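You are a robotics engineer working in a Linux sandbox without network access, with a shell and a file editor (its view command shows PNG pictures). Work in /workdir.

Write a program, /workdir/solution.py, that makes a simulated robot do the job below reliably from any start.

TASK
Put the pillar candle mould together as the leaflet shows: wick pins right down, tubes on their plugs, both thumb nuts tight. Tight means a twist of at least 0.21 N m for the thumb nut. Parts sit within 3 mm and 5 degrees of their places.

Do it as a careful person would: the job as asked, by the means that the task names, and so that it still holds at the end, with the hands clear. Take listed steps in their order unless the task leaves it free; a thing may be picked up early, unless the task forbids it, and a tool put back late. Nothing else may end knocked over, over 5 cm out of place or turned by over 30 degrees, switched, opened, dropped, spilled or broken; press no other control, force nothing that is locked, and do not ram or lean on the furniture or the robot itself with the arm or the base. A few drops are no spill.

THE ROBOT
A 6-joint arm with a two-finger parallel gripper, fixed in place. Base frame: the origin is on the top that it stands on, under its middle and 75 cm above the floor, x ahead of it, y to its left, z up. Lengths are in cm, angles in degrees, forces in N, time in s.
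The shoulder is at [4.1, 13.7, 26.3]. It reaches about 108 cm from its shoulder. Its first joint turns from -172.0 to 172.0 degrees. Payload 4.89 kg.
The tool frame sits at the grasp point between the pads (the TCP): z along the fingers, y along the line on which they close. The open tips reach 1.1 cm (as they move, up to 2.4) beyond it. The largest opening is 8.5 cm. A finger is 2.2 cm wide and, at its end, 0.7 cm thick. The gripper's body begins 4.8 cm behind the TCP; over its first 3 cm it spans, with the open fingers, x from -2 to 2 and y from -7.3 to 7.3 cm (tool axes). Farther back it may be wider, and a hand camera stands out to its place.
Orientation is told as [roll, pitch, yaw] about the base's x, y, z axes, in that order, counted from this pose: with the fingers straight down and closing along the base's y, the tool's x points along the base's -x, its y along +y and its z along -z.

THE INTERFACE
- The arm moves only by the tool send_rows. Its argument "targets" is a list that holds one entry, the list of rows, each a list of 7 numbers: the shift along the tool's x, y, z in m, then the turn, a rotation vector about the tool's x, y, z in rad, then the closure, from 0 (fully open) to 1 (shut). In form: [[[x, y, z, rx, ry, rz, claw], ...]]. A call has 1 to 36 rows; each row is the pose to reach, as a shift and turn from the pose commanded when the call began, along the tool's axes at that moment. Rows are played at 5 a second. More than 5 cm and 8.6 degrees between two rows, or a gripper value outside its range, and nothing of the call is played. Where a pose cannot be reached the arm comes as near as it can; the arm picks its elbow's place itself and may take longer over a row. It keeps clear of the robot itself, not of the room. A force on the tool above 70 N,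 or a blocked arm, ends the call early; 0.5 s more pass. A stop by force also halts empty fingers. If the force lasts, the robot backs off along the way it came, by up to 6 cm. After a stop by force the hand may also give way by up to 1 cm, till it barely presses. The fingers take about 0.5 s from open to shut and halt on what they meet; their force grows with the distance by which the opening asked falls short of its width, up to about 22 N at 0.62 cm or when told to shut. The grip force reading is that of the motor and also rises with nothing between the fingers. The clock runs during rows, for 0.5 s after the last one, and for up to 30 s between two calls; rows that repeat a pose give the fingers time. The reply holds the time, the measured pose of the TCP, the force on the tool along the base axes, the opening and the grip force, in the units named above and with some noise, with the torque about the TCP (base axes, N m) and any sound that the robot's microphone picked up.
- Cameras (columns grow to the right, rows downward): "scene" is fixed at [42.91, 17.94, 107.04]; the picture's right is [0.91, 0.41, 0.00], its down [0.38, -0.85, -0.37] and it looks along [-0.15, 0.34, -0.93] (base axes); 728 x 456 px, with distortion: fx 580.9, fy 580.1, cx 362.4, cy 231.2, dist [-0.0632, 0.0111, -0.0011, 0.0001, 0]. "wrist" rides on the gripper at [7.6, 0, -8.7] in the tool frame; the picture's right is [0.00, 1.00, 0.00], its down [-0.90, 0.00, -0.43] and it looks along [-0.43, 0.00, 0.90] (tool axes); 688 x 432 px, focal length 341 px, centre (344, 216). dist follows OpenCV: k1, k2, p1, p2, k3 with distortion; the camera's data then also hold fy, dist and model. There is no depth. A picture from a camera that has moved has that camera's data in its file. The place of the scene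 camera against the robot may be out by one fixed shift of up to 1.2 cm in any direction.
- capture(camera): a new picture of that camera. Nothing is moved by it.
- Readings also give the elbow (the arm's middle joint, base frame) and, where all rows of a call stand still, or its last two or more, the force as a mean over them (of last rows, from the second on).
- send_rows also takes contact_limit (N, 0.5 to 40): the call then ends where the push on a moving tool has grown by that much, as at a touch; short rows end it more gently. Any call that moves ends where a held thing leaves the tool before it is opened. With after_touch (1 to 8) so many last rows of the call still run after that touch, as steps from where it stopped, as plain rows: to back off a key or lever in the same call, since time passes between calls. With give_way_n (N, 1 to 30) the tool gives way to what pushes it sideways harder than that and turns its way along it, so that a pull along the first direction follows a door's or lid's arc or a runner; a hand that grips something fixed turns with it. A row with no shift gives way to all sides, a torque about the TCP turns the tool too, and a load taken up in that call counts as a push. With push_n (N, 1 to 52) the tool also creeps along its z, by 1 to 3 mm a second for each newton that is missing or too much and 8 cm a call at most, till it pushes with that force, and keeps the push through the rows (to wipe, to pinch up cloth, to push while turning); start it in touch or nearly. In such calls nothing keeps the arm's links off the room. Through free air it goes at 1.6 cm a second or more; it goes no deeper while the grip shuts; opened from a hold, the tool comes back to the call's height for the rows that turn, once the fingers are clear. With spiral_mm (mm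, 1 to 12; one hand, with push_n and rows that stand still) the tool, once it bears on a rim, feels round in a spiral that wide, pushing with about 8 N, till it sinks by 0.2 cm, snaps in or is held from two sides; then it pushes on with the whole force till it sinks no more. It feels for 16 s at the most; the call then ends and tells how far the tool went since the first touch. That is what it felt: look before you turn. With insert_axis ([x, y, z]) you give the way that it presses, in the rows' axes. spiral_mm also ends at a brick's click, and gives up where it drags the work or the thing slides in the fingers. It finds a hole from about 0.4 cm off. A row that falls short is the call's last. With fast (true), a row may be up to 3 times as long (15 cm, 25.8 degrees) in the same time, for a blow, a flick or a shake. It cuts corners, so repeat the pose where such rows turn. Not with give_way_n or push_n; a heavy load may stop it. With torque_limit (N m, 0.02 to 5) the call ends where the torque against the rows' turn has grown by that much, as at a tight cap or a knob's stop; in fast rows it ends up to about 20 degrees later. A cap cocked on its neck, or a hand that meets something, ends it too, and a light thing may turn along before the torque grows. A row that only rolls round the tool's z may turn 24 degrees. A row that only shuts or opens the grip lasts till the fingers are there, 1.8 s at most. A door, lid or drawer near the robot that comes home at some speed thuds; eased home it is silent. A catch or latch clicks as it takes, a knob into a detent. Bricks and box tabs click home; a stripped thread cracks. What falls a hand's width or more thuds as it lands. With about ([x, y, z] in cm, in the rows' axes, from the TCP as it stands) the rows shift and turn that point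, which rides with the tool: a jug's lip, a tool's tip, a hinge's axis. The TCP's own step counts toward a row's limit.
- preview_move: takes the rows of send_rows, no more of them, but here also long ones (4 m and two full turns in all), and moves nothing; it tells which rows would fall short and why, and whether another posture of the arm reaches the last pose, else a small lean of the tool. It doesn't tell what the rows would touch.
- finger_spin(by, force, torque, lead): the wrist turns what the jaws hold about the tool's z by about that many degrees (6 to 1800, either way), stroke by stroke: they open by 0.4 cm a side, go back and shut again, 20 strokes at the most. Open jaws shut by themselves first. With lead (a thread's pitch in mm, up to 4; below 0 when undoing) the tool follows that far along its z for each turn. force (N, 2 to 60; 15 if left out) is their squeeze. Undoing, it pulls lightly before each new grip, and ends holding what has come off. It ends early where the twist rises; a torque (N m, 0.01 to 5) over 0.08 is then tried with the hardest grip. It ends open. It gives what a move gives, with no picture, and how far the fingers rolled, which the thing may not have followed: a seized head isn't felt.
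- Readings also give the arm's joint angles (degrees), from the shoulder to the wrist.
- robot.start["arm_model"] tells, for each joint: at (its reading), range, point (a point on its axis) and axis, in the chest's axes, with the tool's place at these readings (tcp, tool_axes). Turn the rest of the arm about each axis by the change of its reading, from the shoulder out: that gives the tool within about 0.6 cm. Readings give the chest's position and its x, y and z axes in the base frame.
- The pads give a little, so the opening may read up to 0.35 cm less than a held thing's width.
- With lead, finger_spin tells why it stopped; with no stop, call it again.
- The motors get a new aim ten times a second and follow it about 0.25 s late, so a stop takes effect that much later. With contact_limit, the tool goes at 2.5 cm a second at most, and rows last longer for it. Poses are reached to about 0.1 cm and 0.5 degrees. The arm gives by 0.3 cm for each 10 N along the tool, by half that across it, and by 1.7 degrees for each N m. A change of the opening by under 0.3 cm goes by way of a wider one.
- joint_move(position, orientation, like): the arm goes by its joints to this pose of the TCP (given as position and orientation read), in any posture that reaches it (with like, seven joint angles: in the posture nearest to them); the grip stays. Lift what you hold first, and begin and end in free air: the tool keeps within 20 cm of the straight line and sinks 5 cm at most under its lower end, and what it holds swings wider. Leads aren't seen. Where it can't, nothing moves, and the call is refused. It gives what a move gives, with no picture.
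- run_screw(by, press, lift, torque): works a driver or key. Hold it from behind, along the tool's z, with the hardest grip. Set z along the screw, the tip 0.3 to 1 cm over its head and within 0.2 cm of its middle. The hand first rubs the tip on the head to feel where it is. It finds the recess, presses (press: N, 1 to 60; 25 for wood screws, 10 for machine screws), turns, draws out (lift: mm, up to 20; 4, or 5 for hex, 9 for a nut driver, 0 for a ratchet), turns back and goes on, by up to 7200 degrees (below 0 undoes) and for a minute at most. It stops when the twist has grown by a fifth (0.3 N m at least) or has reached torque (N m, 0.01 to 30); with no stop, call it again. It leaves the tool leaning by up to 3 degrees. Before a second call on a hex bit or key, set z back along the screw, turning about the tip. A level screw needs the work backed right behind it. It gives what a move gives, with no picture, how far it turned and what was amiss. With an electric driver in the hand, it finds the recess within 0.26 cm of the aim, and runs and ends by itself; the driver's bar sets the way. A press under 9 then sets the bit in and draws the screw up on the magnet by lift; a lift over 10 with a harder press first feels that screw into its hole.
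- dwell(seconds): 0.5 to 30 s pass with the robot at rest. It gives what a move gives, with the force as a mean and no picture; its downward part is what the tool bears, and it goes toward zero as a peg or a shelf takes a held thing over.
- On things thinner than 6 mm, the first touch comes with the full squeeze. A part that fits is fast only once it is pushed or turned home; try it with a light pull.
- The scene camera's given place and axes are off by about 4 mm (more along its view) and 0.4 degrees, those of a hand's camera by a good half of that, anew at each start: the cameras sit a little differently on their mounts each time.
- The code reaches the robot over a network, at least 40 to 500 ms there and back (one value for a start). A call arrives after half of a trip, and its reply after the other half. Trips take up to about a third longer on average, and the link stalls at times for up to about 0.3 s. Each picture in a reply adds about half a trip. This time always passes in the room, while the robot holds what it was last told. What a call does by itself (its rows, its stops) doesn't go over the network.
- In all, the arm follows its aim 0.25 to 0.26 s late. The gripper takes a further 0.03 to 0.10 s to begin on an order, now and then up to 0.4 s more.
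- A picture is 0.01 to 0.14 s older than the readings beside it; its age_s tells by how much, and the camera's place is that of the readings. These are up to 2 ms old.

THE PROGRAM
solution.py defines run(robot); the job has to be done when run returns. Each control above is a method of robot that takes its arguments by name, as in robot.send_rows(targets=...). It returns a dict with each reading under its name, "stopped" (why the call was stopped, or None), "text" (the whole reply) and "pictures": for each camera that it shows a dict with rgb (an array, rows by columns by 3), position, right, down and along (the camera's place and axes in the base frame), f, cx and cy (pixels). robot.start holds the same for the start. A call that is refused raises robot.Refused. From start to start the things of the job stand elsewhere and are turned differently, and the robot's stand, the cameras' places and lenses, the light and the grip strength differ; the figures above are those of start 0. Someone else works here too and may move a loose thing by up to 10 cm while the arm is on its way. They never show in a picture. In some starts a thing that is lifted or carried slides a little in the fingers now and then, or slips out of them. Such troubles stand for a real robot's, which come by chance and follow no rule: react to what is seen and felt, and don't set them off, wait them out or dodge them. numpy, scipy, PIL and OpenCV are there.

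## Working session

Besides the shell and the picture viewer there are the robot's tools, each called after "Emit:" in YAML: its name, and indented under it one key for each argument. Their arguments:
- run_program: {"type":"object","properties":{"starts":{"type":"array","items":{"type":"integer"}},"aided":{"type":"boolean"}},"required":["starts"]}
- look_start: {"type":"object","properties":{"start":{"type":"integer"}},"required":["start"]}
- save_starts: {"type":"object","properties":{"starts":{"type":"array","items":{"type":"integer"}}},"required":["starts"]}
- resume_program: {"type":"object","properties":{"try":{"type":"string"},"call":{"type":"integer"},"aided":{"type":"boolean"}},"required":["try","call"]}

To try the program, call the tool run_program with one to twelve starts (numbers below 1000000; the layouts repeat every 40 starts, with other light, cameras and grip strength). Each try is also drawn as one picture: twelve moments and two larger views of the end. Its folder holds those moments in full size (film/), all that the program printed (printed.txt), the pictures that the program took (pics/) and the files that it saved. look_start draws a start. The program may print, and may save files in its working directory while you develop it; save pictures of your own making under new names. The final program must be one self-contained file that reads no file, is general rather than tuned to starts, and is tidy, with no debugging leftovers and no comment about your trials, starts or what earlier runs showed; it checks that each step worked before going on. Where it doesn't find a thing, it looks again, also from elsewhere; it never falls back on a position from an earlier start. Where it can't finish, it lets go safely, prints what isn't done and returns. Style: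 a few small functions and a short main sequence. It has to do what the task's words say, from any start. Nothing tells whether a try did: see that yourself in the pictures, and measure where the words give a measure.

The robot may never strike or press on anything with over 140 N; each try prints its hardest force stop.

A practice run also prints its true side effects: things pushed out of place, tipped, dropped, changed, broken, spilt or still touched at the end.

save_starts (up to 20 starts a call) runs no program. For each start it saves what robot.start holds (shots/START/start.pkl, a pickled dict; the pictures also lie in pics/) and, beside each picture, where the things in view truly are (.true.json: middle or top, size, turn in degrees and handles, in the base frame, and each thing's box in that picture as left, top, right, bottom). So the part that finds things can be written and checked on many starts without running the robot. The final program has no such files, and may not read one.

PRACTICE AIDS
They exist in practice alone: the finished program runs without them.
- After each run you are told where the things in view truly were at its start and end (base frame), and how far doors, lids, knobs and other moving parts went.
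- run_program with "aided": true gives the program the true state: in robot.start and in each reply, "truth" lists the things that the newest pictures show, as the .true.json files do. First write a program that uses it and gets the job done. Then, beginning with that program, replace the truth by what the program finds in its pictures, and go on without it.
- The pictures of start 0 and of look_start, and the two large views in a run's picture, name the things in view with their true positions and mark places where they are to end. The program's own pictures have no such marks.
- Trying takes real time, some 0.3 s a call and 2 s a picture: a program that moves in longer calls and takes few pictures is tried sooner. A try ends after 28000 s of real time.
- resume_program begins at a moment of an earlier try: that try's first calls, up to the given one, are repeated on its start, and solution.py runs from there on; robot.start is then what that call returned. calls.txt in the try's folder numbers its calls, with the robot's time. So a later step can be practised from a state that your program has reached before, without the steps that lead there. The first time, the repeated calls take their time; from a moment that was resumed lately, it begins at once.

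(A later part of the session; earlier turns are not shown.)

```bash
cd /workdir && cat src/c_vision.py
```

```text
# ---------------------------------------------------------------- pictures

def tip_reach(gap):
    """How far the fingertips reach beyond the TCP at this opening."""
    return np.interp(gap, (0, 3.0, 4.1, 5.4, 6.5, 8.5), (2.41, 2.39, 2.24, 2.03, 1.76, 1.08))


def box_corners(xs, ys, zs):
    return np.array(list(product(xs, ys, zs)), float)


def greenish(rgb):
    red, green, blue = np.moveaxis(np.asarray(rgb, float), -1, 0)
    return (green > red + 3) & (green > 60) & (1.88 * green > red + blue) & (blue > 0.75 * green) \
        & (blue < 1.1 * green)


class View:
    """A picture of the hand camera, balanced so that the bench top always has one colour."""

    BENCH = np.float32([115, 145, 138])

    def __init__(self, picture, tool, gap, camera, balance=None):
        rgb = np.asarray(picture["rgb"], np.float32)
        bench = rgb[::4, ::4][greenish(rgb[::4, ::4])]
        if len(bench) > 500:
            balance = self.BENCH / np.median(bench, axis=0)
        self.balance = balance
        self.rgb = rgb if balance is None else rgb * balance
        self.tool, self.camera = tool, camera
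        self.focal, self.centre = picture["f"], np.array([picture["cx"], picture["cy"]]) - 0.5
        self.clear = self.beside_fingers(gap)

    def beside_fingers(self, gap):
        mask = np.zeros(self.rgb.shape[:2], np.uint8)
        mask[2:-2, 2:-2] = 1
        half, tip = gap / 2, tip_reach(gap)
        for side in (-1, 1):
            end = box_corners((-1.2, 1.25), (half - 0.08, half + 0.85), (tip + 0.1,))
            root = box_corners((-1.2, 1.4), (half - 0.08, half + 1.7), (tip - 3.8,))
            links = box_corners((-1.0, 1.9), (half + 0.1, half + 5.0), (tip - 4.2, tip - 6.5))
            for corners in (np.vstack([end, root]), links):
                outline = self.pixels(carry_points(inv(self.camera), corners * (1, side, 1)))
                cv2.fillConvexPoly(mask, cv2.convexHull(outline.astype(np.int32)), 0)
        return mask

    def pixels(self, seen):
        return seen[..., :2] / np.maximum(seen[..., 2:], 0.1) * self.focal + self.centre

    def from_base(self):
        return inv(self.tool @ self.camera)

    def shows(self, pixels):
        limit = np.array(self.clear.shape[::-1]) - 1
        index = np.clip(np.round(pixels), 0, limit).astype(int)
        return self.clear[index[..., 1], index[..., 0]] > 0

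    def sample(self, points):
        """Colours at a grid of base-frame points, and which of them are in sight."""
        pixels = self.pixels(carry_points(self.from_base(), points)).astype(np.float32)
        return cv2.remap(self.rgb, pixels, None, cv2.INTER_LINEAR), self.shows(pixels)

    def plan(self, height, cell):
        """The picture redrawn from above on a level plane: points, colours, in sight."""
        eye = self.tool @ self.camera
        reach = min(1.25 * (eye[2, 3] - height), 50.0)
        middle = eye[:3, 3] + eye[:3, 2] * (eye[2, 3] - height)
        points = level_grid(middle, reach, cell, height)
        return (points, *self.sample(points))


def level_grid(middle, reach, cell, height):
    x, y = np.meshgrid(*(m + np.arange(-reach, reach, cell) for m in middle[:2]))
    return np.stack([x, y, np.full_like(x, height)], axis=-1)


def coloured(rgb, kind):
    """Where a balanced picture has the colour of this kind of thing."""
    level = np.log((rgb + 4) / (View.BENCH + 4))
    light = level[..., 1]
    red, blue = level[..., 0] - light, level[..., 2] - light
    if kind == "bench":
        return (abs(red) < 0.09) & (abs(blue) < 0.09) & (light > -0.8)
    if kind == "base":
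        return (red > 0.13) & (red < 0.42) & (abs(blue) < 0.14) & (light > -0.5)
    if kind == "pad":
        return (red > 0.72) & (blue < 0.1)
    if kind == "plate":
        return (blue > 0.2) & (red < 0.05)
    if kind == "block":
        return (red > 0.3) & (red < 0.72) & (blue < -0.2)
    return (light < -0.65) & (red > 0.08) & (red < 0.45) & (abs(blue) < 0.22)


# ---------------------------------------------------------------- outlines and their fit

def edge(start, end, weights):
    """Samples of a straight edge: point, tangent, and the colour mix that is higher on its left."""
    start, run = np.array(start, float), np.subtract(end, start)
    count = int(2.5 * norm(run)) + 1
    shares = (np.arange(count)[:, None] + 0.5) / count
    return np.c_[start + shares * run, np.tile([*run / norm(run), *weights], (count, 1))]


def ring(x, radius, z, weights, count=24):
    """Samples of a circle; the colour mix is higher inside it."""
    angle = np.arange(count) * 2 * np.pi / count
    cos, sin, zero = np.cos(angle), np.sin(angle), np.zeros(count)
    return np.c_[x + radius * cos, radius * sin, zero + z, -sin, cos, zero,
                 np.tile(weights, (count, 1))]


def slab(kind, eye, weights, near, far):
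    """A block's outline, at one height on the sides that face the eye and another elsewhere."""
    corners = np.array([(-1, -1), (1, -1), (1, 1), (-1, 1), (-1, -1)]) * SIZE[kind][:2] / 2
    sides = []
    for start, end in zip(corners, corners[1:]):
        z = near if (eye[:2] - start) @ (start + end) > 0 else far
        sides.append(edge((*start, z), (*end, z), weights))
    return np.vstack(sides)


def outline(kind, eye):
    """The edges that a thing shows to an eye at this place in its own frame."""
    if kind == "base":
        return slab(kind, eye, (1.5, -0.75, 0), 2.16, 2.16)
    if kind == "block":
        return np.vstack([slab(kind, eye, (1, 0, -1), 0.0, 2.6)]
                         + [ring(x, 0.3, 2.6, (-1, 0, 0.3), 12) for x in SLOTS])
    if kind == "pad":
        return np.vstack([slab(kind, eye, (0.7, -1, 0), 0.0, 0.6)]
                         + [ring(x, 0.48, 0.6, (-1, 0.5, 0)) for x in STUDS]
                         + [ring(x, 0.5, 1.3, (-1.5, 0, 0), 12) for x in PLUGS])
    if kind == "plate":
        border = slab(kind, eye, (0, -1, 0.8), 0.0, 0.4)
        border[(abs(border[:, 0]) < 8.55) & (border[:, 2] > 0), 2] = 1.3
        return np.vstack([border] + [ring(x, 0.48, 0.4, (0.5, 0, -1)) for x in STUDS]
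                         + [ring(x, 1.34, 0.4, (0.3, 0.4, -1)) for x in PLUGS])
    if kind == "tube":
        return np.vstack([ring(0, 2.05, 7.5, (1.6, -0.8, 0), 36), ring(0, 1.8, 7.5, (-1.4, 0.4, 0))])
    border = ring(0, 1.46, 1.7, (0, -0.5, 0), 36)
    border[border[:, :2] @ eye[:2] > 1.46 ** 2, 2] = 0.55
    return np.vstack([border, ring(0, 0.43, 1.7, (-0.5, -0.5, -0.5))])


def find_edges(view, to_camera, samples, reach):
    """For each sample its pixel, its normal, the offset of the edge along that, and if found."""
    pixels = view.pixels(carry_points(to_camera, samples[:, :3]))
    along = view.pixels(carry_points(to_camera, samples[:, :3] + 0.01 * samples[:, 3:6])) - pixels
    along /= norm(along, axis=1, keepdims=True) + 1e-9
    normal = along[:, ::-1] * (-1, 1)
    steps = np.arange(-reach - 1, reach + 1.01, 0.25)
    lines = pixels[:, None] + normal[:, None] * steps[:, None]
    colours = sum(cv2.remap(view.rgb, (lines + k * along[:, None]).astype(np.float32), None,
                            cv2.INTER_CUBIC, borderMode=cv2.BORDER_REPLICATE) for k in (-1, 0, 1))
    level = np.einsum("nsc,nc->ns", colours / 3, samples[:, 6:])
    fall = (level[:, :-6] - level[:, 6:]) * view.shows(lines[:, 3:-3])
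    best, row = np.argmax(fall[:, 1:-1], axis=1) + 1, np.arange(len(fall))
    before, peak, after = fall[row, best - 1], fall[row, best], fall[row, best + 1]
    found = (peak >= np.maximum(before, after)) & (peak > 7) & view.shows(pixels)
    nudge = 0.125 * (before - after) / np.minimum(before - 2 * peak + after, -1e-6)
    return pixels, normal, steps[best + 3] + nudge * found, found


def fit_edges(kind, views, to_camera, spread, reaches):
    """Unknowns, of about this spread, that lay the outline on the pictures; and how well (0..1)."""
    spread = np.array(spread, float)
    values, nudges = np.zeros(len(spread)), np.eye(len(spread)) * 1e-3
    for reach in reaches:
        slopes, offsets, in_sight, total = [], [], 0, 0
        for view in views:
            M = to_camera(values, view)
            samples = outline(kind, inv(M)[:3, 3])
            pixels, normal, offset, found = find_edges(view, M, samples, reach)
            moved = [view.pixels(carry_points(to_camera(values + n, view), samples[:, :3]))
                     for n in nudges]
            slopes.append((((moved - pixels) * normal).sum(2).T * 1e3)[found])
            offsets.append(offset[found])
            in_sight, total = in_sight + view.shows(pixels).sum(), total + len(pixels)
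        slopes, offsets, change = np.vstack(slopes), np.concatenate(offsets), 0 * values
        for scale in np.geomspace(1.5 * reach, max(0.6, reach / 3), 5):
            weighted = slopes.T * 4 / (1 + ((offsets - slopes @ change) / scale) ** 2) ** 2
            change = np.linalg.solve(weighted @ slopes + np.diag(spread ** -2),
                                     weighted @ offsets - values / spread ** 2)
        values = values + change
    return values, (abs(offsets - slopes @ change) < 1).sum() / max(in_sight, 0.4 * total)


def fit_pose(kind, views, guess, spread, reaches=(7, 4, 2.5, 2)):
    """The pose near the guess that suits the pictures best, and how well (0..1)."""
    def placed(values):
        return guess @ pose(values[:3], values[3:])
    values, match = fit_edges(kind, views, lambda v, view: view.from_base() @ placed(v),
                              np.maximum(spread, 1e-4), reaches)
    return placed(values), match


def calibrate(views, base):
    """The camera's true place on the hand and the base's pose, from several views of the base."""
    def unpack(values):
        return CAMERA @ pose(values[:3], values[3:6]), base @ flat(*values[6:])

    def to_camera(values, view):
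        camera, placed = unpack(values)
        return inv(view.tool @ camera) @ placed
    spread = (0.3, 0.3, 0.3, 0.4, 0.4, 0.2, 1, 1, 0.005, 2)
    values, match = fit_edges("base", views, to_camera, spread, (10, 6, 3, 2, 1.5))
    return (*unpack(values), match)


# ---------------------------------------------------------------- finding things

def oblong_guesses(view, kind):
    length, width, height = SIZE[kind]
    points, rgb, in_sight = view.plan(max(height, 1.4), 0.25)
    mask = ndimage.binary_closing(coloured(rgb, kind) & in_sight, iterations=2)
    labels, _ = ndimage.label(ndimage.binary_opening(ndimage.binary_fill_holes(mask), iterations=5))
    for label in np.flatnonzero(np.bincount(labels.ravel())[1:] / 16 > 0.5 * length * width) + 1:
        middle, sides, yaw = cv2.minAreaRect(points[labels == label][:, :2].astype(np.float32))
        hidden = length - max(sides)
        if -3.5 < hidden < 0.4 * length and -1.8 < min(sides) - width < 3.0:
            for shift in (0, -hidden / 2, hidden / 2) if hidden > 0.5 else (0,):
                yield flat(*middle, 0.0, yaw + 90 * (sides[1] > sides[0])) @ flat(shift, 0)


def round_guesses(view, kind):
    cell = 0.15
    points, rgb, in_sight = view.plan(SIZE[kind][2], cell)
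    radius = cell * np.hypot(*np.mgrid[-20:21, -20:21])
    if kind == "tube":
        level = np.clip((2 * rgb[..., 0] - rgb[..., 1] - 85) / 50, 0, 1)
        inside, around = abs(radius - 1.92) < 0.13, abs(abs(radius - 1.92) - 0.4) < 0.12
    else:
        level = coloured(rgb, kind)
        inside, around = radius < 1.4, abs(radius - 2.5) < 0.4
    score = cv2.filter2D((level * in_sight).astype(np.float32), -1,
                         inside / inside.sum() - around / around.sum())
    peaks = (score == ndimage.maximum_filter(score, 19)) & (score > (0.25 if kind == "tube" else 0.5))
    for x, y, _ in points[peaks][np.argsort(-score[peaks])][:8]:
        yield flat(x, y)


def on_bench(view, kind, T):
    """Whether bare bench shows round the thing, as it does not round a drawing of it."""
    around = ring(0, 1.0, 0.0, (0, 0, 0), 36)[None, :, :3] * (np.array(SIZE[kind]) / 2 + 2.5)
    rgb, in_sight = view.sample(carry_points(T, around))
    return (coloured(rgb, "bench") & in_sight).sum() > 0.3 * max(in_sight.sum(), 12)


def fit_resting(view, kind, guess, rough):
    """Fit a thing that rests on the bench; pad and plate may lie tilted on their rest."""
    if kind in FLAT:
        spread, reaches = np.array((1, 1, 1, 10, 4, 4)), (14, 9, 6, 4, 2.5, 2)
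    else:
        spread, reaches = np.array((1, 1, 0, 0, 0, 4 * (kind not in ROUND))), (12, 7, 4, 2.5, 2)
    if rough and kind != "tube":
        return fit_pose(kind, [view], guess, spread, reaches)
    return fit_pose(kind, [view], guess, spread / 3, (3.5, 2.5, 2))


def detect(view, kind, known=()):
    """Poses of the things of this kind that rest on the bench in this view, best first."""
    guesses = list((round_guesses if kind in ROUND else oblong_guesses)(view, kind))
    if kind in FLAT:
        guesses = [T @ pose((0, 0, 0.8), (roll, 0, 0)) for T in guesses for roll in (0, -15, 15)]
    fits = [fit_resting(view, kind, T, False) for T in known]
    fits += [fit_resting(view, kind, T, True) for T in guesses]
    found = []
    for T, match in sorted(fits, key=lambda fit: -fit[1]):
        if match > 0.6 and -1 < T[2, 3] < 3 and on_bench(view, kind, T) \
                and all(apart(T, other) > 0.6 * SIZE[kind][0] for other in found):
            found.append(T)
    return found


def pin_slide(view, held):
    """How far a held pin has slid down: between the pads it shows as a dark band."""
    along = np.arange(carry_points(inv(held), (0, 0, 1.9))[2], SIZE["pin"][2] + 1, 0.05)
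    line = np.stack(np.broadcast_arrays(0.0, [[-0.05, 0, 0.05]], along[:, None]), axis=-1)
    bright = view.sample(carry_points(view.tool @ held, line))[0].mean((1, 2)) > 60
    return SIZE["pin"][2] + 0.2 - along[np.argmax(bright)] if bright.any() else 0.0


def pose_in_hand(view, kind, held):
    """The pose of a held part in the tool frame; it may have slid down since it was last seen."""
    if kind == "pin":
        slide = pin_slide(view, held)
        return held @ flat(0, 0, -slide * (abs(slide) > 0.8))
    spread = (0.05, 0.02, 0.2, 0, 0.1, 0) if kind in ROUND else (0.4, 0.08, 0.3, 1, 3, 1)
    reaches = (4, 2.5, 2) if kind in ROUND else (10, 6, 4, 2.5, 2)
    T, match = max((fit_pose(kind, [view], up(view.tool @ held, -slide), spread, reaches)
                    for slide in np.arange(0, BITE[kind], 0.25)), key=lambda fit: fit[1])
    return inv(view.tool) @ T if match > 0.35 else held


def bench_bearing(picture):
    """The direction from the robot in which the fixed camera sees the green bench top."""
    points = level_grid(SHOULDER, 90, 2.0, 0.0).reshape(-1, 3)
    seen = (points - picture["position"]) @ np.c_[picture["right"], picture["down"], picture["along"]]
    pixels = seen[:, :2] / np.maximum(seen[:, 2:], 1) * picture["f"] + (picture["cx"], picture["cy"])
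    rgb = cv2.blur(np.asarray(picture["rgb"]), (5, 5))
    inside = ((pixels >= 0) & (pixels < rgb.shape[1::-1])).all(1) & (seen[:, 2] > 1)
    inside &= norm((points - SHOULDER)[:, :2], axis=1) < 90
    columns, rows = pixels[inside].astype(int).T
    green = points[inside][greenish(rgb[rows, columns])]
    return heading(green.mean(0) - SHOULDER) if len(green) > 20 else None
```

```bash
cd /workdir && cat src/d_bench.py
```

```text
# ---------------------------------------------------------------- what is where

def hand_spheres(gap):
    """The hand as spheres (x, y, z, radius) in the tool frame."""
    half, tip = gap / 2, tip_reach(gap)
    finger = np.array([(x, half + 0.33, tip - 0.35, 0.37) for x in (-0.75, 0, 0.75)]
                      + [(x, half + 0.6, tip - 1.7, 0.7) for x in (-0.6, 0.6)]
                      + [(0, half + 1.2, tip - 4.5, 1.8), (0, 4.3 + gap / 10, -6.5, 2.1)])
    body = [(0, 0, -9, 4.2), (0, 0, -14, 4.2), (0, 0, -24, 6.5), (8.2, 0, -10, 2.4), (-4.5, 0, -12, 2.2)]
    return np.vstack([finger, finger * (1, -1, 1, 1), body])


def columns_of(kind, T):
    """A thing as upright columns (x, y, top, radius)."""
    length, width, height = SIZE[kind]
    half = (length - width) / 2 + (length > width) * 0.15 * width
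    parts = [(x, 0, max(height, 1.3), width / 2) for x in np.linspace(-half, half, int(half) + 1)]
    if kind == "base":
        parts += [(x, 0, STUD_TOP, 0.4) for x in STUDS]
    parts = np.array(parts)
    return np.c_[carry_points(T, parts[:, :3]), parts[:, 3]]


class Bench:
    """The places of the mould, of the loose parts and of whatever else stands about."""

    SEARCH_SPOTS = ((-34, 5), (32, 0), (0, 5), (22, -20), (25, 20), (-10, -16), (-25, 16), (0, 0))

    def __init__(self, arm):
        self.arm, self.view, self.base = arm, None, None
        self.loose = {kind: [] for kind in ("pad", "plate", "block", "tube", "nut")}
        self.slots, self.fitted = list(SLOTS), []
        self.cells = level_grid(SHOULDER, 120, 1.0, 0.0)
        self.bare = norm((self.cells - SHOULDER)[..., :2], axis=-1) < 30

    def look(self):
        arm = self.arm
        picture = arm.robot.capture(camera="wrist")["pictures"]["wrist"]
        self.view = View(picture, arm.T, arm.gap, arm.camera, self.view and self.view.balance)
        return self.view

    def note(self, view):
        """Take in what a view shows; returns the loose things found in it."""
        rgb, in_sight = view.sample(self.cells)
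        self.bare |= in_sight & np.any([coloured(rgb, k) for k in ("bench", "block")], axis=0)
        found = {kind: [T for T in detect(view, kind, known) if not self.on_mould(T)]
                 for kind, known in self.loose.items()}
        for before in self.loose["block"]:
            found["block"] = [facing(T, before[:3, 0]) for T in found["block"]]
        for kind, poses in found.items():
            older = [T for T in self.loose[kind] if all(apart(T, new) > 3 for new in poses)]
            self.loose[kind] = poses + older if kind in ("tube", "nut") else (poses + older)[:1]
        return found

    def on_mould(self, T):
        return (abs(inv(self.base) @ T)[:2, 3] < np.array(SIZE["base"][:2]) / 2).all()

    def seat(self, kind, x):
        return self.base @ flat(x, 0, SEAT[kind])

    def things(self):
        things = [(kind, T) for kind, poses in self.loose.items() for T in poses]
        things += [("pin", T @ flat(x, 0, SLOT_FLOOR)) for T in self.loose["block"] for x in self.slots]
        return things + [("base", self.base)] + [(k, self.seat(k, x)) for k, x in self.fitted]

    def clearance(self, skip=None, slope=0.5):
        """A function of tool pose and spheres: their distance from everything but one part.

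        Large unknown things are taken to lean back by this slope, as the leaflet does."""
        columns = np.vstack([columns_of(*thing) for thing in self.things()])
        known = np.any([norm(self.cells[..., :2] - c[:2], axis=-1) < c[3] + 2.5 for c in columns], 0)
        labels, _ = ndimage.label(ndimage.binary_opening(~(self.bare | known), np.ones((3, 3))))
        large = (labels > 0) & (np.bincount(labels.ravel())[labels] > 150)
        large = ndimage.binary_closing(large, iterations=2)
        room = ndimage.distance_transform_edt(~large) - ndimage.distance_transform_edt(large)
        points, rgb, in_sight = self.view.plan(1.2, 0.4)
        slats = points[coloured(rgb, "block") & in_sight & ndimage.binary_opening(coloured(rgb, "block"))]
        others = [columns_of(k, T) for k, T in self.things() 
                  if skip is None or k in ("base", "block") or norm((T - skip)[:2, 3]) > 0.5]
        others += [np.insert(slats, 3, 0.2, axis=1),
                   np.insert(self.cells[(labels > 0) & ~large] + (0, 0, 8), 3, 0.5, axis=1)]
        columns = np.vstack(others)

        def distance(T, spheres):
            centres = carry_points(T, spheres[:, :3])
            beside = norm(centres[:, None, :2] - columns[:, :2], axis=2) - columns[:, 3]
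            above = centres[:, None, 2] - columns[:, 2]
            to_columns = np.where((beside > 0) & (above > 0), np.hypot(beside, above),
                                  np.maximum(beside, above)).min(1)
            index = (centres[:, :2] - self.cells[0, 0, :2]).T[::-1]
            to_large = ndimage.map_coordinates(room, index, order=1) + slope * centres[:, 2]
            return np.minimum(to_columns, to_large / np.hypot(1, slope)) - spheres[:, 3]
        return distance

    def awkwardness(self, gap, skip):
        """A function that rates a tool pose by the room round the hand, the reach and the turn to it."""
        clearance, spheres = self.clearance(skip), hand_spheres(gap)
        wanted, here = np.clip(spheres[:, 3] * 1.3, 0.4, 3.0), split_yaw(self.arm.T)[0]

        def rating(T):
            cramped = max(0, 1 - (clearance(T, spheres) / wanted).min())
            strained = max(0, 0.5 - min(posture(T)[2], posture(up(T, 5))[2]))
            return 8 * cramped ** 2 + 4 * strained + abs(split_yaw(T)[0] - here) / 120
        return rating

    def look_at(self, target, distance, yaws=range(0, 360, 20), pitches=(15, 0, -15)):
        """Take a picture of a point from a place that is clear and in easy reach."""
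        clearance, spheres = self.clearance(slope=0.1), hand_spheres(self.arm.gap)
        here, options = split_yaw(self.arm.T)[0], []
        for yaw, pitch, roll in product(yaws, pitches, (0, -15, 15)):
            T = flat(*target, yaw) @ pose(turn=(roll, pitch, 0)) @ DOWN
            T = T @ pose(-carry_points(CAMERA, (0, 0, distance)))
            cost = abs(split_yaw(T)[0] - here) / 90 + (abs(roll) + abs(pitch - 10)) / 15
            cost += 2 * max(0, 2 - clearance(T, spheres).min()) + 20 * max(0, 0.5 - posture(T)[2])
            options.append((cost, T))
        self.arm.travel(min(options, key=lambda option: option[0])[1], CRUISE)
        return self.look()

    def find_base(self):
        arm = self.arm
        bearing = bench_bearing(arm.robot.start["pictures"]["scene"])
        bearing = heading(arm.T[:3, 3] - SHOULDER) if bearing is None else bearing
        for shift, twist in ((0, 0), (0, 70), (18, -40), (-18, 40), (0, -90), (36, 0), (-30, 0)):
            spot = SHOULDER + 46 * direction(bearing + shift)
            arm.travel(raised(flat(*spot[:2], 0, bearing + twist) @ pose(turn=(0, 8, 0)) @ DOWN, 33), 27)
            for base in detect(self.look(), "base"):
                return facing(base, base[:3, 3] - SHOULDER)
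        raise Trouble("the mould base was not found")

    def survey(self):
        """Find the base, calibrate the hand camera on it, and see what stands on either side."""
        self.base = self.find_base()
        views, middle = [self.view], self.seat("pad", 0)[:3, 3]
        self.note(self.view)
        for yaw, distance, pitch in ((-72, 36, 22), (-108, 23, 3), (72, 23, 3), (108, 36, 22)):
            views.append(self.look_at(middle, distance, [heading(self.base[:, 0]) + yaw], [pitch]))
        self.arm.camera, self.base, match = calibrate(views, self.base)
        if match < 0.6:
            raise Trouble("the pictures of the mould base do not agree")
        for view in views:
            view.camera = self.arm.camera
            self.note(view)
        for spot in self.SEARCH_SPOTS[1::-1]:
            self.note(self.look_at((self.base @ flat(*spot))[:3, 3], 40))

    def find(self, kind):
        """The last known pose of such a thing; if there is none, look round the bench for one."""
        for spot in self.SEARCH_SPOTS:
            if not self.loose[kind]:
                self.note(self.look_at((self.base @ flat(*spot))[:3, 3], 34))
        if not self.loose[kind]:
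            raise Trouble(f"no {kind} was found")
        return min(self.loose[kind], key=lambda T: apart(T, self.base))

    def find_again(self, kind, guess):
        """The thing's pose from a new picture, or None if it is no longer there."""
        for T in self.note(self.look())[kind]:
            if apart(T, guess) < 2:
                return T
        self.loose[kind] = [T for T in self.loose[kind] if T is not guess]
        return None

    def slot_of(self, pin):
        """The slots of the block, one or none, that lie at this pin's pose."""
        return [x for T in self.loose["block"] for x in SLOTS if apart(T @ flat(x, 0), pin) < 1.5]

    def forget(self, kind, part):
        if kind == "pin":
            self.slots = [x for x in self.slots if x not in self.slot_of(part)]
        else:
            self.loose[kind] = [T for T in self.loose[kind] if T is not part]

    def remember(self, kind, part):
        self.forget(kind, part)
        if kind == "pin":
            self.slots += self.slot_of(part)
        else:
            self.loose[kind].append(part)

    def inspect(self, kind, x):
        """Look at the mould and follow its base; tells whether this part shows in its place."""
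        yaws = heading(self.base[:, 0]) + np.array([-130, -50, 50, 130])
        view = self.look_at(self.seat("pad", x / 2)[:3, 3], 28, yaws, (15, 25))
        base, match = fit_pose("base", [view], self.base, (0.1, 0.1, 0, 0, 0, 0.5), (4, 2.5, 1.5))
        self.base = base if match > 0.35 else self.base
        if kind == "pin":
            return True
        seat = self.seat(kind, x)
        spread = (0.1, 0.1, 0.2, 0, 0, 0) if kind in ROUND else (0.1, 0.1, 0.3, 1, 1, 0.5)
        T, match = fit_pose(kind, [view], seat, spread, (4, 2.5, 2))
        return match > 0.5 and apart(T, seat) < 0.35 and tilt(T) < 2
```

```bash
cd /workdir && cat src/e_job.py src/z_debug.py
```

```text
# ---------------------------------------------------------------- picking up

def grips(kind):
    """Ways to hold a part, each with its drawback: the tool's pose in the part's frame."""
    _, width, height = SIZE[kind]
    if kind in FLAT:
        ways = product((0, 180), (0, -2, 2, -3.5, 3.5, -5, 5), (0, 0.25, -0.25), range(-35, 36, 7))
    else:
        ways = product(range(0, 360, 15), [0], [0], [0] if kind == "nut" else range(-21, 22, 7))
    for yaw, shift, aside, lean in ways:
        touch = min(BITE[kind] / 2, 1.8)
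        yield ((shift / 3) ** 2 + abs(lean) / 7 + abs(aside),
               flat(shift, aside, height - BITE[kind] + touch, yaw) @ pose(turn=(0, lean, 0)) @ DOWN
               @ pose((0, 0, touch - tip_reach(width))))


def tip_height(T, width):
    """How low the fingertips come as they close on a thing of this width."""
    tips = [box_corners((-1.1, 1.1), (-gap / 2 - 0.7, gap / 2 + 0.7), (tip_reach(gap),))
            for gap in (width, width + JAW_PLAY)]
    return carry_points(T, np.vstack(tips))[:, 2].min()


def way_out(kind, part, grasp):
    """Stations that lift a part, first drawing it from under the robot's mounting plate."""
    columns, shift = columns_of(kind, part), np.zeros(3)
    outward = direction(heading(part[:3, 3] - SHOULDER))
    while ((abs(columns[:, :2] + shift[:2] - MOUNT_MIDDLE) - MOUNT_HALF).max(1) < columns[:, 3] + 2).any():
        shift += outward
    return [up(grasp, 2.5), pose(shift) @ up(grasp, 3)]


def approach(arm, grasp):
    """Stations to the place above a grasp from which the part is looked at."""
    hover = raised(grasp, grasp[2, 3] + 7.5)
    if apart(arm.T, hover) < 3 and norm(turn_of(inv(arm.T) @ hover)) < 20:
        return [hover]
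    return arm.route(hover, CRUISE)


def choose_grasp(bench, kind, part):
    arm, width = bench.arm, SIZE[kind][1]
    awkwardness, options = bench.awkwardness(width + JAW_PLAY, skip=part), []
    for drawback, grip in grips(kind):
        grasp = part @ grip
        grasp = grasp @ pose((0, 0, max(0, TIP_GAP - tip_height(grasp, width)) / grasp[2, 2]))
        options.append((drawback + awkwardness(grasp), grasp))
    inward = pose(-0.7 * direction(heading(part[:3, 3] - SHOULDER)))
    for _, grasp in sorted(options, key=lambda option: option[0])[:60]:
        if arm.can_follow([*approach(arm, grasp), up(grasp, 3), inward @ grasp, grasp,
                           *way_out(kind, part, grasp)]):
            return grasp
    raise Trouble(f"the {kind} is out of reach")


def locate(bench, kind):
    """Go to a loose part and look at it closely; returns its pose."""
    arm = bench.arm
    arm.claw = 0.0
    source, inset = kind, np.eye(4)
    if kind == "pin" and bench.slots:
        source, inset = "block", flat(bench.slots[0], 0, SLOT_FLOOR)
    for _ in range(4):
        guess = bench.find(source)
        arm.follow(*approach(arm, choose_grasp(bench, kind, guess @ inset)))
        seen = bench.find_again(source, guess)
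        if seen is not None:
            return seen @ inset
    raise Trouble(f"the {kind} was never where it had been seen")


def pick(bench, kind, part):
    """Take hold of a part, lift it, and see that it has come along."""
    arm, width = bench.arm, SIZE[kind][1]
    grasp = choose_grasp(bench, kind, part)
    arm.claw = claw_for(width + JAW_PLAY)
    arm.follow(*approach(arm, grasp), up(grasp, BITE[kind] + 1))
    if not arm.feel(up(grasp, 0.15)):
        raise Trouble(f"the fingers met something on the way to the {kind}")
    arm.settle(grasp, within=(0.09, 0.09, np.clip(tip_height(grasp, width) - 0.08, 0.04, 0.2)))
    arm.shut_on(width)
    arm.held = square_in_hand(inv(arm.T) @ part)
    check_held(arm, kind)
    arm.follow(*way_out(kind, part, arm.T))
    if see_in_hand(bench, kind) > BITE[kind] / 3:
        raise Trouble(f"the {kind} slid in the fingers")


def square_in_hand(held):
    """The part as the jaws centre it, its x turned to point away from the camera."""
    across = DOWN @ held
    lean = heading((across[2, 2], across[0, 2]))
    return DOWN @ pose((across[0, 3], 0, across[2, 3]), (0, lean, 0))


def holds(arm, kind):
    return arm.claw == 1 and abs(arm.gap - SIZE[kind][1]) < 0.25


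def check_held(arm, kind):
    if not holds(arm, kind):
        raise Trouble(f"the {kind} is not in the fingers")


def see_in_hand(bench, kind):
    """Measure where the part sits in the fingers; returns how far it has slid."""
    arm, before = bench.arm, bench.arm.held
    check_held(arm, kind)
    arm.held = pose_in_hand(bench.look(), kind, before)
    return apart(arm.held, before)


# ---------------------------------------------------------------- fitting

def lower_on(arm, kind, seat):
    """Creep down till the part is at its seat or sticks; returns what is left to go."""
    while True:
        before = (arm.T @ arm.held - seat)[2, 3]
        force = arm.creep(PUSH[kind], before + 0.1)["mean force"][2]
        left = (arm.T @ arm.held - seat)[2, 3]
        if before - left < 0.08 or force > 0.7 * PUSH[kind] or left < -1:
            return left


def is_over(arm, seat):
    return arm.held is not None and norm((arm.T @ arm.held - seat)[:2, 3]) < 1


def insert(bench, kind, seat, mouth):
    """Bring the held part to a seat that it begins to enter this far above."""
    arm = bench.arm
    turns = [seat @ flat(0, 0, 0, yaw) for yaw in range(0, 360, 180 if kind in FLAT else 15)]
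    awkwardness = bench.awkwardness(SIZE[kind][1] + JAW_PLAY, skip=seat)
    seat = min(turns, key=lambda T: awkwardness(T @ inv(arm.held)))
    if not is_over(arm, seat):
        above = up(seat, STUD_TOP + 1 + BITE[kind] - seat[2, 3]) @ inv(arm.held)
        arm.travel(above, above[2, 3])
    left = min(mouth, (arm.T @ arm.held - seat)[2, 3])
    guides = [(x, 0, 0) for x in (STUDS if kind in FLAT else (0,))]
    for attempt in range(10):
        see_in_hand(bench, kind)
        shift = PLAY[kind] * np.sqrt(attempt / 2) * direction(137.5 * attempt)
        aim = pose(shift) @ up(seat, left + 0.4) @ inv(arm.held)
        if arm.feel(aim, 2.5):
            arm.settle(aim, carry_points(arm.held, guides), (*[max(0.05, PLAY[kind] / 3)] * 2, 0.15))
        left = lower_on(arm, kind, seat)
        check_held(arm, kind)
        if left < SHORT[kind]:
            return left
        left = left if kind in FLAT else max(left, mouth)
        arm.feel(up(arm.T, left + 0.5 - (arm.T @ arm.held - seat)[2, 3]), 15)
        left = min(left, mouth)
    raise Trouble(f"the {kind} does not go down")


def let_go(arm, kind):
    arm.set_gap(SIZE[kind][1] + JAW_PLAY)
    arm.held = None
    arm.follow(raised(arm.T, CRUISE))
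    arm.claw = 0.0


def fit_part(bench, kind, x):
    """Fetch a part and put it in its place; if it gets away or sits badly, take it up again."""
    arm, on_seat = bench.arm, False
    for _ in range(6):
        seat, home = bench.seat(kind, x), False
        try:
            part = seat if on_seat else locate(bench, kind)
            pick(bench, kind, part)
            bench.forget(kind, part)
            left = insert(bench, kind, seat, MOUTH[kind] - SEAT[kind])
            if kind == "nut":
                run_down(arm, seat, left)
            home = True
        except Trouble as trouble:
            print(f"Trying again: {trouble}.")
            if holds(arm, kind):
                insert(bench, kind, part, 2.0)
                bench.remember(kind, part)
        on_seat = is_over(arm, seat) and (home or not on_seat)
        spot = arm.T[:3, 3] * (1, 1, 0)
        let_go(arm, kind)
        if not on_seat:
            bench.note(bench.look_at(spot, 32))
        elif bench.inspect(kind, x) and (home or kind not in ("pin", "nut")):
            bench.fitted.append((kind, x))
            return
    raise Trouble(f"the {kind} could not be fitted")


# ---------------------------------------------------------------- the thumb nuts

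def over_nut(arm, seat, height):
    """The tool pose for turning a nut this far above its seat, the fingertips above the plate's rim."""
    reach = SIZE["nut"][2] - NUT_BITE + tip_reach(SIZE["nut"][1])
    return flat(*up(seat, height + reach)[:3, 3], split_yaw(arm.T)[0]) @ DOWN


def spin(arm, seat, height, by, torque):
    """Turn the nut down; returns its new height and whether the twist rose to the torque."""
    place = over_nut(arm, seat, height)
    arm.feel(place)
    arm.settle(place, within=(0.07, 0.07, 0.07))
    reply = arm.read(arm.robot.finger_spin(by=float(by), force=15, torque=torque, lead=10 * PITCH))
    return height - reply["fingers rolled"] / 360 * PITCH, "torque asked" in (reply["stopped"] or "")


def run_down(arm, seat, height):
    """Spin a nut nearly down: tightened alone, it would tip the plate over the nearest tube."""
    arm.set_gap(SIZE["nut"][1] + JAW_PLAY)
    for _ in range(5):
        by = (height - NUT_SLACK) / PITCH * 360
        if by < 60:
            return
        height, stiff = spin(arm, seat, height, min(by, 1800), 0.1)
        if stiff:
            return


def tighten(bench, x):
    arm, seat, height = bench.arm, bench.seat("nut", x), NUT_SLACK / 2
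    arm.claw = claw_for(SIZE["nut"][1] + JAW_PLAY)
    arm.travel(up(over_nut(arm, seat, height), 2), CRUISE)
    for _ in range(4):
        height, tight = spin(arm, seat, max(height, 0), 540, TIGHT_NM)
        if tight:
            break
    let_go(arm, "nut")
    if not (tight and bench.inspect("nut", x)):
        raise Trouble("a thumb nut did not come tight")


def run(robot):
    bench = Bench(Arm(robot))
    bench.survey()
    for kind, x in STEPS:
        fit_part(bench, kind, x)
    for x in (STUDS[1], STUDS[0], STUDS[1]):
        tighten(bench, x)


# ======== development logging (not part of the final program)
import pickle, sys, traceback
np.set_printoptions(precision=2, suppress=True, linewidth=200)
_run = run
_LOG = []; _VIEWS = []
def _log(*a): _LOG.append(' '.join(str(x) for x in a))
def _p(T): return f"({T[0,3]:.2f} {T[1,3]:.2f} {T[2,3]:.2f} y{heading(T[:,0]):.1f} t{tilt(T):.1f})"
def _h(H): A = DOWN @ H; return f"{A[:3,3]}{turn_of(A)}"
_NAMES = {'red sealing pad': 'pad', 'blue pouring plate': 'plate', 'wick pin': 'pin', 'mould tube': 'tube', 'thumb nut': 'nut', 'mould base': 'base', 'pin block': 'block', 'plate rest': 'rest'}
_SKIP = ('t','position','orientation','wrist_force','ft_torque','finger_gap','finger_force','joint angles','elbow','chest position','chest axes',"joints allow a turn about the tool's z of")
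class _Spy:
    def __init__(s, robot): s.r = robot; s.start = robot.start; s.Refused = robot.Refused; s.n = 0; s.seen = set(); s.truth = []; s.held = None
    def __getattr__(s, name):
        def call(**kw):
            r = getattr(s.r, name)(**kw); s.n += 1
            f = sys._getframe(1); st = []
            while f and len(st) < 3:
                if f.f_code.co_name not in ('send', 'w', '<genexpr>', '<lambda>'): st.append(f.f_code.co_name)
                f = f.f_back
            ex = [l[:260] for l in r['text'].split('\n') if l.split(':')[0] not in _SKIP]
            ex = [e[:17] + ' TOUCH' if 'as much as was asked' in e else e.replace('mean force: ', 'mF') for e in ex]
            if 'position' in r:
                _log(f"  #{s.n}", '<'.join(st), r['t'], r['position'], r['orientation'], 'F', r['wrist_force'], 'Tq', r['ft_torque'], 'gap', r['finger_gap'], *ex)
            else: _log(f"  #{s.n}", '<'.join(st), *ex)
            for t in r.get('truth') or []:
                key = (t['name'], tuple(t['centre']), t.get('tilt'), t.get('yaw'))
                if key not in s.seen and t['name'] in _NAMES: s.seen.add(key); _log('    TRUE', _NAMES[t['name']], t['centre'], 'y', t['yaw'], 't', t['tilt'], t['foot_top_z'])
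            if r.get('truth'): s.truth = [dict(t, name=_NAMES[t['name']]) for t in r['truth'] if t['name'] in _NAMES]
            if r.get('truth') and 'position' in r:
                if r['finger_force'] > 8 and r['finger_gap'] > 0.2:
                    T = pose(r["position"], Rotation.from_euler("xyz", r["orientation"], degrees=True).as_rotvec(degrees=True))
                    c = [(norm(np.array(t['centre']) - T[:3, 3] + (0, 0, 3)), i) for i, t in enumerate(s.truth) if t['name'] in BITE and abs(SIZE[t['name']][1] - r['finger_gap']) < 0.4]
                    if c and min(c)[0] < 8:
                        t = s.truth[min(c)[1]]; h = carry_points(inv(T), t['centre'])
                        if s.held is not None and norm(h - s.held) > 0.17: _log(f"* SLID {t['name']} {h - s.held} t{t['tilt']} #{s.n} {st[0]}"); s.held = h
                        if s.held is None: s.held = h
                else: s.held = None
            return r
        return call
def _wrap(owner, name, fmt):
    f = owner[name] if isinstance(owner, dict) else getattr(owner, name)
    def w(*a, **k):
        try: r = f(*a, **k)
        except Trouble as e:
            if not getattr(e, 'told', 0): _log('!! TROUBLE in', name, e); e.told = 1
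            raise
        m = fmt(r, *a, **k)
        if m: _log(m)
        return r
    owner.__setitem__(name, w) if isinstance(owner, dict) else setattr(owner, name, w)
_G = globals()
def _look(v, b):
    _VIEWS.append(dict(n=b.arm.robot.n, tool=v.tool, gap=b.arm.gap, camera=v.camera, base=b.base, loose={k: list(x) for k, x in b.loose.items()}, slots=list(b.slots), fitted=list(b.fitted), bare=np.packbits(b.bare), truth=b.arm.robot.truth, by=sys._getframe(2).f_code.co_name, loc={k: x for k, x in sys._getframe(2).f_locals.items() if k in ('kind', 'held', 'x')}))
_wrap(Bench, 'look', _look)
_MOVES = []
_send = Arm.send
def _send2(a, poses, **o):
    T0 = a.T; r = _send(a, poses, **o); _MOVES.append((a.robot.n, T0, poses[-1], a.T, o, r['stopped'])); return r
_send2.__code__ = _send2.__code__.replace(co_name='send'); Arm.send = _send2
_wrap(Bench, 'note', lambda r, b, v: '   saw ' + ' '.join(k + _p(T) for k in r for T in r[k]))
_wrap(_G, 'calibrate', lambda r, *a: f"* calib {(inv(CAMERA)@r[0])[:3,3]}{turn_of(inv(CAMERA)@r[0])} base{_p(r[1])} m{r[2]:.2f}")
_wrap(_G, 'choose_grasp', lambda r, b, k, part: f"   grasp {k} {_p(part)} in part {_p(inv(part)@r@DOWN)} room {posture(r)[2]:.1f} clear {b.clearance(skip=part)(r,hand_spheres(SIZE[k][1]+JAW_PLAY)).min():.2f}")
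_wrap(_G, 'pick', lambda r, b, k, *a: f"* picked {k} {_h(b.arm.held)} #{b.arm.robot.n}")
_wrap(_G, 'fit_pose', lambda r, k, vs, g, *a, **kw: sys._getframe(2).f_code.co_name == 'inspect' and f"   insp {k} {(inv(g)@r[0])[:3,3]}{turn_of(inv(g)@r[0])} m{r[1]:.2f}")
_wrap(Bench, 'inspect', lambda r, b, k, x: f"* {'ok' if r else 'BAD'} {k} #{b.arm.robot.n}")
_wrap(_G, 'see_in_hand', lambda r, b, k, *a: f"{'*' if r > 0.3 else '  '} inhand {k} {_h(b.arm.held)} d{r:.2f} #{b.arm.robot.n}")
_wrap(_G, 'lower_on', lambda r, *a: f"* left {r:.2f}")
_wrap(_G, 'spin', lambda r, a, *x: f"* spin {a.reply['fingers rolled']:.0f} h{r[0]:.2f} {'T' if r[1] else a.reply['stopped'] or ''}")
def run(robot):
    spy = _Spy(robot)
    try: _G.get('_dev', _run)(spy)
    except Trouble as e: _log('!! ENDED', e)
    except Exception: _log('!! CRASH', traceback.format_exc()[-900:])
    open('log.txt', 'w').write('\n'.join(_LOG) + '\n'); pickle.dump(_VIEWS, open('views.pkl', 'wb')); pickle.dump(_MOVES, open('moves.pkl', 'wb'))
    for l in _LOG:
        if l.startswith('!!'): print(l[-400:])
```

```bash
cd /workdir && ls; ls runs 2>/dev/null | tail -30; cat sm lg; cat dev/rl.py; ls dev
```

```text
dev
lg
mk.sh
pics
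runs
shots
sm
solution.py
src
start0
v.png
008_start6
009_start6
010_start6
011_start12
011_start6
012_start12
012_start6
013_start12
013_start6
014_start12
014_start19
014_start20
014_start6
015_start0
015_start12
015_start17
015_start19
015_start20
015_start3
015_start36
015_start6
016_start17
017_start0
017_start1
017_start20
017_start21
017_start22
017_start36
017_start5
017_start7
#!/bin/bash
for d in /workdir/runs/$1*; do echo -n "== $(basename $d): "; grep "^\*\|^!!" $d/log.txt | grep -v "picked\|calib" | sed 's/; the commanded pose is now the measured one//; s/^\* left//; s/^\* ok \([a-z]*\) #[0-9]*/\1;/; s/^\* //' | cut -c1-170 | paste -sd' ' | tr -s ' '; done
#!/bin/bash
# lg RUN from to [width]
sed -n "/#$2 /,/#$3 /p" /workdir/runs/$1/log.txt | sed 's/<fit_part//; s/<insert//; s/; the commanded pose is now the measured one//' | grep -v "can_follow.*every row\|taken" | cut -c1-${4:-190}
import pickle,glob,json,os,sys,re
exec(''.join(open(f).read() for f in sorted(glob.glob('/workdir/src/[a-y]_*.py'))))
np.set_printoptions(precision=2,suppress=True,linewidth=170)
def rundir(r): return glob.glob(f'/workdir/runs/{r}' if '_' in r else f'/workdir/runs/{r}_*')[0]
def load(r):
    d=rundir(r); V=pickle.load(open(d+'/views.pkl','rb'))
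    fs=sorted(glob.glob(d+'/pics/*_wrist.png'),key=lambda f:int(os.path.basename(f).split('_')[0]))
    fs=fs[len(fs)-len(V):]
    for v,f in zip(V,fs): v['file']=f
    return {v['n']:v for v in V}
def view_of(v,balance=None):
    j=json.load(open(v['file'][:-4]+'.json')); j['rgb']=cv2.imread(v['file'])[...,::-1]
    return View(j,v['tool'],v['gap'],v['camera'],balance)
def P(T): return f"({T[0,3]:.2f} {T[1,3]:.2f} {T[2,3]:.2f} y{heading(T[:,0]):.1f} t{tilt(T):.1f})"
def mont(ims,cols,out='/workdir/v.png'):
    ims=list(ims)
    while len(ims)%cols: ims.append(ims[0]*0)
    cv2.imwrite(out,np.vstack([np.hstack(ims[i:i+cols]) for i in range(0,len(ims),cols)]))
def pic(v,scale=1.0,box=None):
    im=cv2.imread(v['file'])
    if box: im=im[box[1]:box[3],box[0]:box[2]]
    im=cv2.resize(im,None,fx=scale,fy=scale,interpolation=cv2.INTER_AREA if scale<1 else cv2.INTER_CUBIC)
    cv2.putText(im,str(v['n']),(5,15),0,0.5,(0,0,255),1); return im
def overlay(v,things,scale=2.0,box=None,reach=2):
    im=cv2.resize(np.clip(v.rgb,0,255).astype('uint8')[...,::-1],None,fx=scale,fy=scale,interpolation=cv2.INTER_CUBIC)
    for k,T in things:
        M=v.from_base()@T; px,nm,off,fd=find_edges(v,M,outline(k,inv(M)[:3,3]),reach)
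        for p,o,f in zip(px,off,fd): cv2.circle(im,tuple(((p+0.5)*scale-0.5).round().astype(int).tolist()),1,(0,255,0) if f and abs(o)<1 else (0,0,255),-1)
    if box: im=im[int(box[1]*scale):int(box[3]*scale),int(box[0]*scale):int(box[2]*scale)]
    return np.ascontiguousarray(im)
if __name__=='__main__':
    # rl.py RUN cols scale [box=l,t,r,b] callnos...
    V=load(sys.argv[1]); a=sys.argv[4:]; box=None
    if a and ',' in a[0]: box=[int(x) for x in a.pop(0).split(',')]
    mont([pic(V[int(n)],float(sys.argv[3]),box) for n in a or V],int(sys.argv[2]))
g1.py
g2.py
g3.py
lib0.py
lib1.py
mont.py
post.py
rl.py
src_v1
t1.py
t2.py
t3.py
vis0.py
x_spin.py
```

```bash
cd /workdir && ./sm 017 | grep -v SLID | cut -c1-1500 | head -60
```

```text
== 017_start0:  0.55 pad; 0.00 pin; -0.03 pin; -0.01 pin; -0.03 tube; 0.01 tube; BAD tube #157 !! TROUBLE in pick the tube is not in the fingers !! ENDED the tube could not be fitted
== 017_start21:  0.50 pad; -0.02 pin; 0.00 pin; -0.02 pin; 0.15 tube; 0.01 tube; !! TROUBLE in pick the fingers met something on the way to the tube 0.09 tube; 0.19 BAD plate #209 0.10 BAD plate #224 0.07 BAD plate #240 0.10 BAD plate #255 0.12 plate; 0.95 spin 1060 h0.59 spin 1080 h0.21 spin 176 h0.15 nut; !! TROUBLE in see_in_hand the nut is not in the fingers 0.98 spin 546 h0.79 T BAD nut #339 !! TROUBLE in pick the fingers met something on the way to the nut !! ENDED the nut could not be fitted
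== 017_start36:  0.60 pad; 0.02 pin; 0.01 pin; -0.00 pin; 0.01 tube; -0.02 tube; 0.02 tube; !! TROUBLE in choose_grasp the plate is out of reach !! TROUBLE in choose_grasp the plate is out of reach !! TROUBLE in choose_grasp the plate is out of reach !! TROUBLE in choose_grasp the plate is out of reach !! TROUBLE in choose_grasp the plate is out of reach !! TROUBLE in choose_grasp the plate is out of reach !! ENDED the plate could not be fitted
```

```bash
cd /workdir && sed -i 's/grep -v "picked\\|calib"/grep -v "picked\\|calib\\|SLID nut"/' sm && cat sm && ./sm 017 | cut -c1-1300
```

```text
#!/bin/bash
for d in /workdir/runs/$1*; do echo -n "== $(basename $d): "; grep "^\*\|^!!" $d/log.txt | grep -v "picked\|calib\|SLID nut" | sed 's/; the commanded pose is now the measured one//; s/^\* left//; s/^\* ok \([a-z]*\) #[0-9]*/\1;/; s/^\* //' | cut -c1-170 | paste -sd' ' | tr -s ' '; done
== 017_start0:  0.55 pad; 0.00 pin; -0.03 pin; -0.01 pin; -0.03 tube; 0.01 tube; BAD tube #157 !! TROUBLE in pick the tube is not in the fingers !! ENDED the tube could not be fitted
== 017_start1:  0.66 pad; 0.02 pin; 0.00 pin; 0.01 pin; 0.09 tube; 0.13 tube; 0.11 tube; 0.06 BAD plate #195 0.16 BAD plate #213 0.20 BAD plate #232 0.19 plate; 0.87 BAD nut #272 !! TROUBLE in pick the fingers met something on the way to the nut 2.61 2.68 2.68 2.70 2.71 2.72 2.74 2.78 2.77 2.81 0.20 2.62 2.63 2.67 2.73 2.74 2.76 2.81 2.81 2.80 2.82 0.16 2.62 2.64 2.65 2.67 2.67 2.73 2.74 2.75 2.78 2.79 0.11 2.57 2.60 2.63 2.65 2.68 2.68 2.75 2.75 2.76 2.75 0.12 !! ENDED the nut could not be fitted
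== 017_start20: SLID pad [-0.01 -0.02 -0.2 ] t1 #25 follow 8.58 0.38 pad; 0.01 pin; -0.17 pin; 0.02 pin; 0.06 tube; -0.02 tube; !! ENDED the tube could not be fitted
== 017_start21:  0.50 pad; -0.02 pin; 0.00 pin; -0.02 pin; 0.15 tube; 0.01 tube; !! TROUBLE in pick the fingers met something on the way to the tube 0.09 tube; 0.19 BAD plate #209 0.10 BAD plate #224 0.07 BAD plate #240 0.10 BAD plate #255 0.12 plate; 0.95 spin 1060 h0.59 spin 1080 h0.21 spin 176 h0.15 nut; !! TROUBLE in see_in_hand the nut is not in the fingers 0.98 spin 546 h0.79 T BAD nut #339 !! TROUBLE in pick the fingers met something on the way to the nut !! ENDED the nut could not be fitted
== 017_start22: SLID pad [-0.11 -0.01 -0.29] t4 #31 follow inhand pad [-1.91 -0.03 -1.85][-0.09 -3.59 -0.12] d0.37 #32 0.38 pad; 0.00 pin; 0.01 pin; !! CRASH Traceback (most recent call last):
== 017_start36:  0.60 pad; 0.02 pin; 0.01 pin; -0.00 pin; 0.01 tube; -0.02 tube; 0.02 tube; !! TROUBLE in choose_grasp the plate is out of reach !! TROUBLE in choose_grasp the plate is out of reach !! TROUBLE in choose_grasp the plate is out of reach !! TROUBLE in choose_grasp the plate is out of reach !! TROUBLE in choose_grasp the plate is out of reach !! TROUBLE in choose_grasp the plate is out of reach !! ENDED the plate could not be fitted
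== 017_start5:  0.54 pad; -0.02 pin; -0.01 pin; -0.00 pin; 0.02 tube; 0.01 tube; -0.01 tube; -0.08 BAD plate #193 0.41 0.11 plate; 0.79 spin 1000 h0.44 spin 840 h0.15 BAD nut #245 !! TROUBLE in pick the fingers met something on the way to the nut !! TROUBLE in pick the nut is not in the fingers 1.83 1.81 1.82 1.80 1.82 1.81 1.80 1.80 1.78 1.79 -0.09 !! TROUBLE in pick the nut is not in the fingers 1.95 1.91 1.88 1.87 1.86 1.86 1.81 1.79 1.79 1.79 -0.11 !! ENDED the nut could not be fitted
== 017_start7:  0.60 pad; 0.01 pin; -0.00 pin; 0.03 pin; -0.11 tube; -0.01 tube; 0.06 tube; -0.01 plate; 0.85 BAD nut #212 !! TROUBLE in pick the fingers met something on the way to the nut 2.44 2.47 BAD nut #244 !! TROUBLE in pick the fingers met something on the way to the nut !! ENDED the nut could not be fitted
```

```bash
cd /workdir && for s in 7 1 21 5; do echo == $s; grep -B4 "nut is not in the fingers" runs/017_start$s/log.txt | cut -c1-220 | head -12; done
```

```text
== 7
== 1
== 21
  #309 settle<pick<fit_part 755.0 [18.69, 66.99, 2.67] [0.0, -0.1, 0.2] F [-0.6, 0.4, 0.6] Tq [0.0, -0.02, -0.01] gap 4.15
  #310 shut_on<pick<fit_part 756.9 [18.68, 67.0, 2.68] [0.0, -0.1, 0.2] F [-0.6, 0.3, 1.1] Tq [0.02, -0.03, -0.02] gap 2.94 mF[-0.16, 0.31, 0.07]
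  #311 follow<pick<fit_part 758.2 [18.67, 67.0, 5.69] [-0.1, -0.1, 0.2] F [0.0, -0.1, -0.3] Tq [-0.01, 0.04, 0.02] gap 0.0 mF[0.65, -0.08, -0.29]
    TRUE nut [19.4, 66.8, 0.9] y 148.0 t 0 [0.0, 1.7]
!! TROUBLE in see_in_hand the nut is not in the fingers
== 5
   grasp nut (38.34 -64.32 -0.00 y0.0 t0.0) in part (0.00 0.00 2.69 y-120.0 t0.0) room 16.0 clear 3.73
  #260 follow<pick<fit_part 627.4 [38.41, -64.35, 5.17] [-0.1, 0.2, -119.9] F [0.1, -0.3, 1.0] Tq [-0.01, 0.02, -0.02] gap 4.14 mF[0.02, -0.09, -0.34]
  #261 feel<pick<fit_part 629.4 [38.36, -64.32, 2.85] [-0.1, 0.3, -119.9] F [0.5, 0.1, 0.0] Tq [-0.01, 0.02, 0.01] gap 4.14
  #262 shut_on<pick<fit_part 631.5 [38.36, -64.32, 2.85] [0.1, -0.1, -120.2] F [-0.1, 0.4, 0.3] Tq [-0.02, 0.03, 0.02] gap 2.75 mF[0.07, 0.06, -0.05]
!! TROUBLE in pick the nut is not in the fingers
--
  #348 feel<pick<fit_part 779.7 [38.43, -64.2, 2.94] [-0.2, 0.1, -119.6] F [0.7, -0.5, 0.4] Tq [0.01, -0.02, 0.01] gap 4.22
  #349 settle<pick<fit_part 780.8 [38.45, -64.24, 2.69] [0.2, 0.3, -120.1] F [0.7, 0.0, 0.2] Tq [0.03, 0.01, -0.02] gap 4.22
  #350 shut_on<pick<fit_part 782.5 [38.45, -64.23, 2.68] [0.2, 0.3, -120.1] F [0.1, -0.2, -0.1] Tq [0.01, -0.01, 0.02] gap 2.75 mF[0.15, 0.0, 0.15]
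    TRUE nut [38.4, -64.2, 0.9] y 127.0 t 1 [0.0, 1.7]
!! TROUBLE in pick the nut is not in the fingers
```

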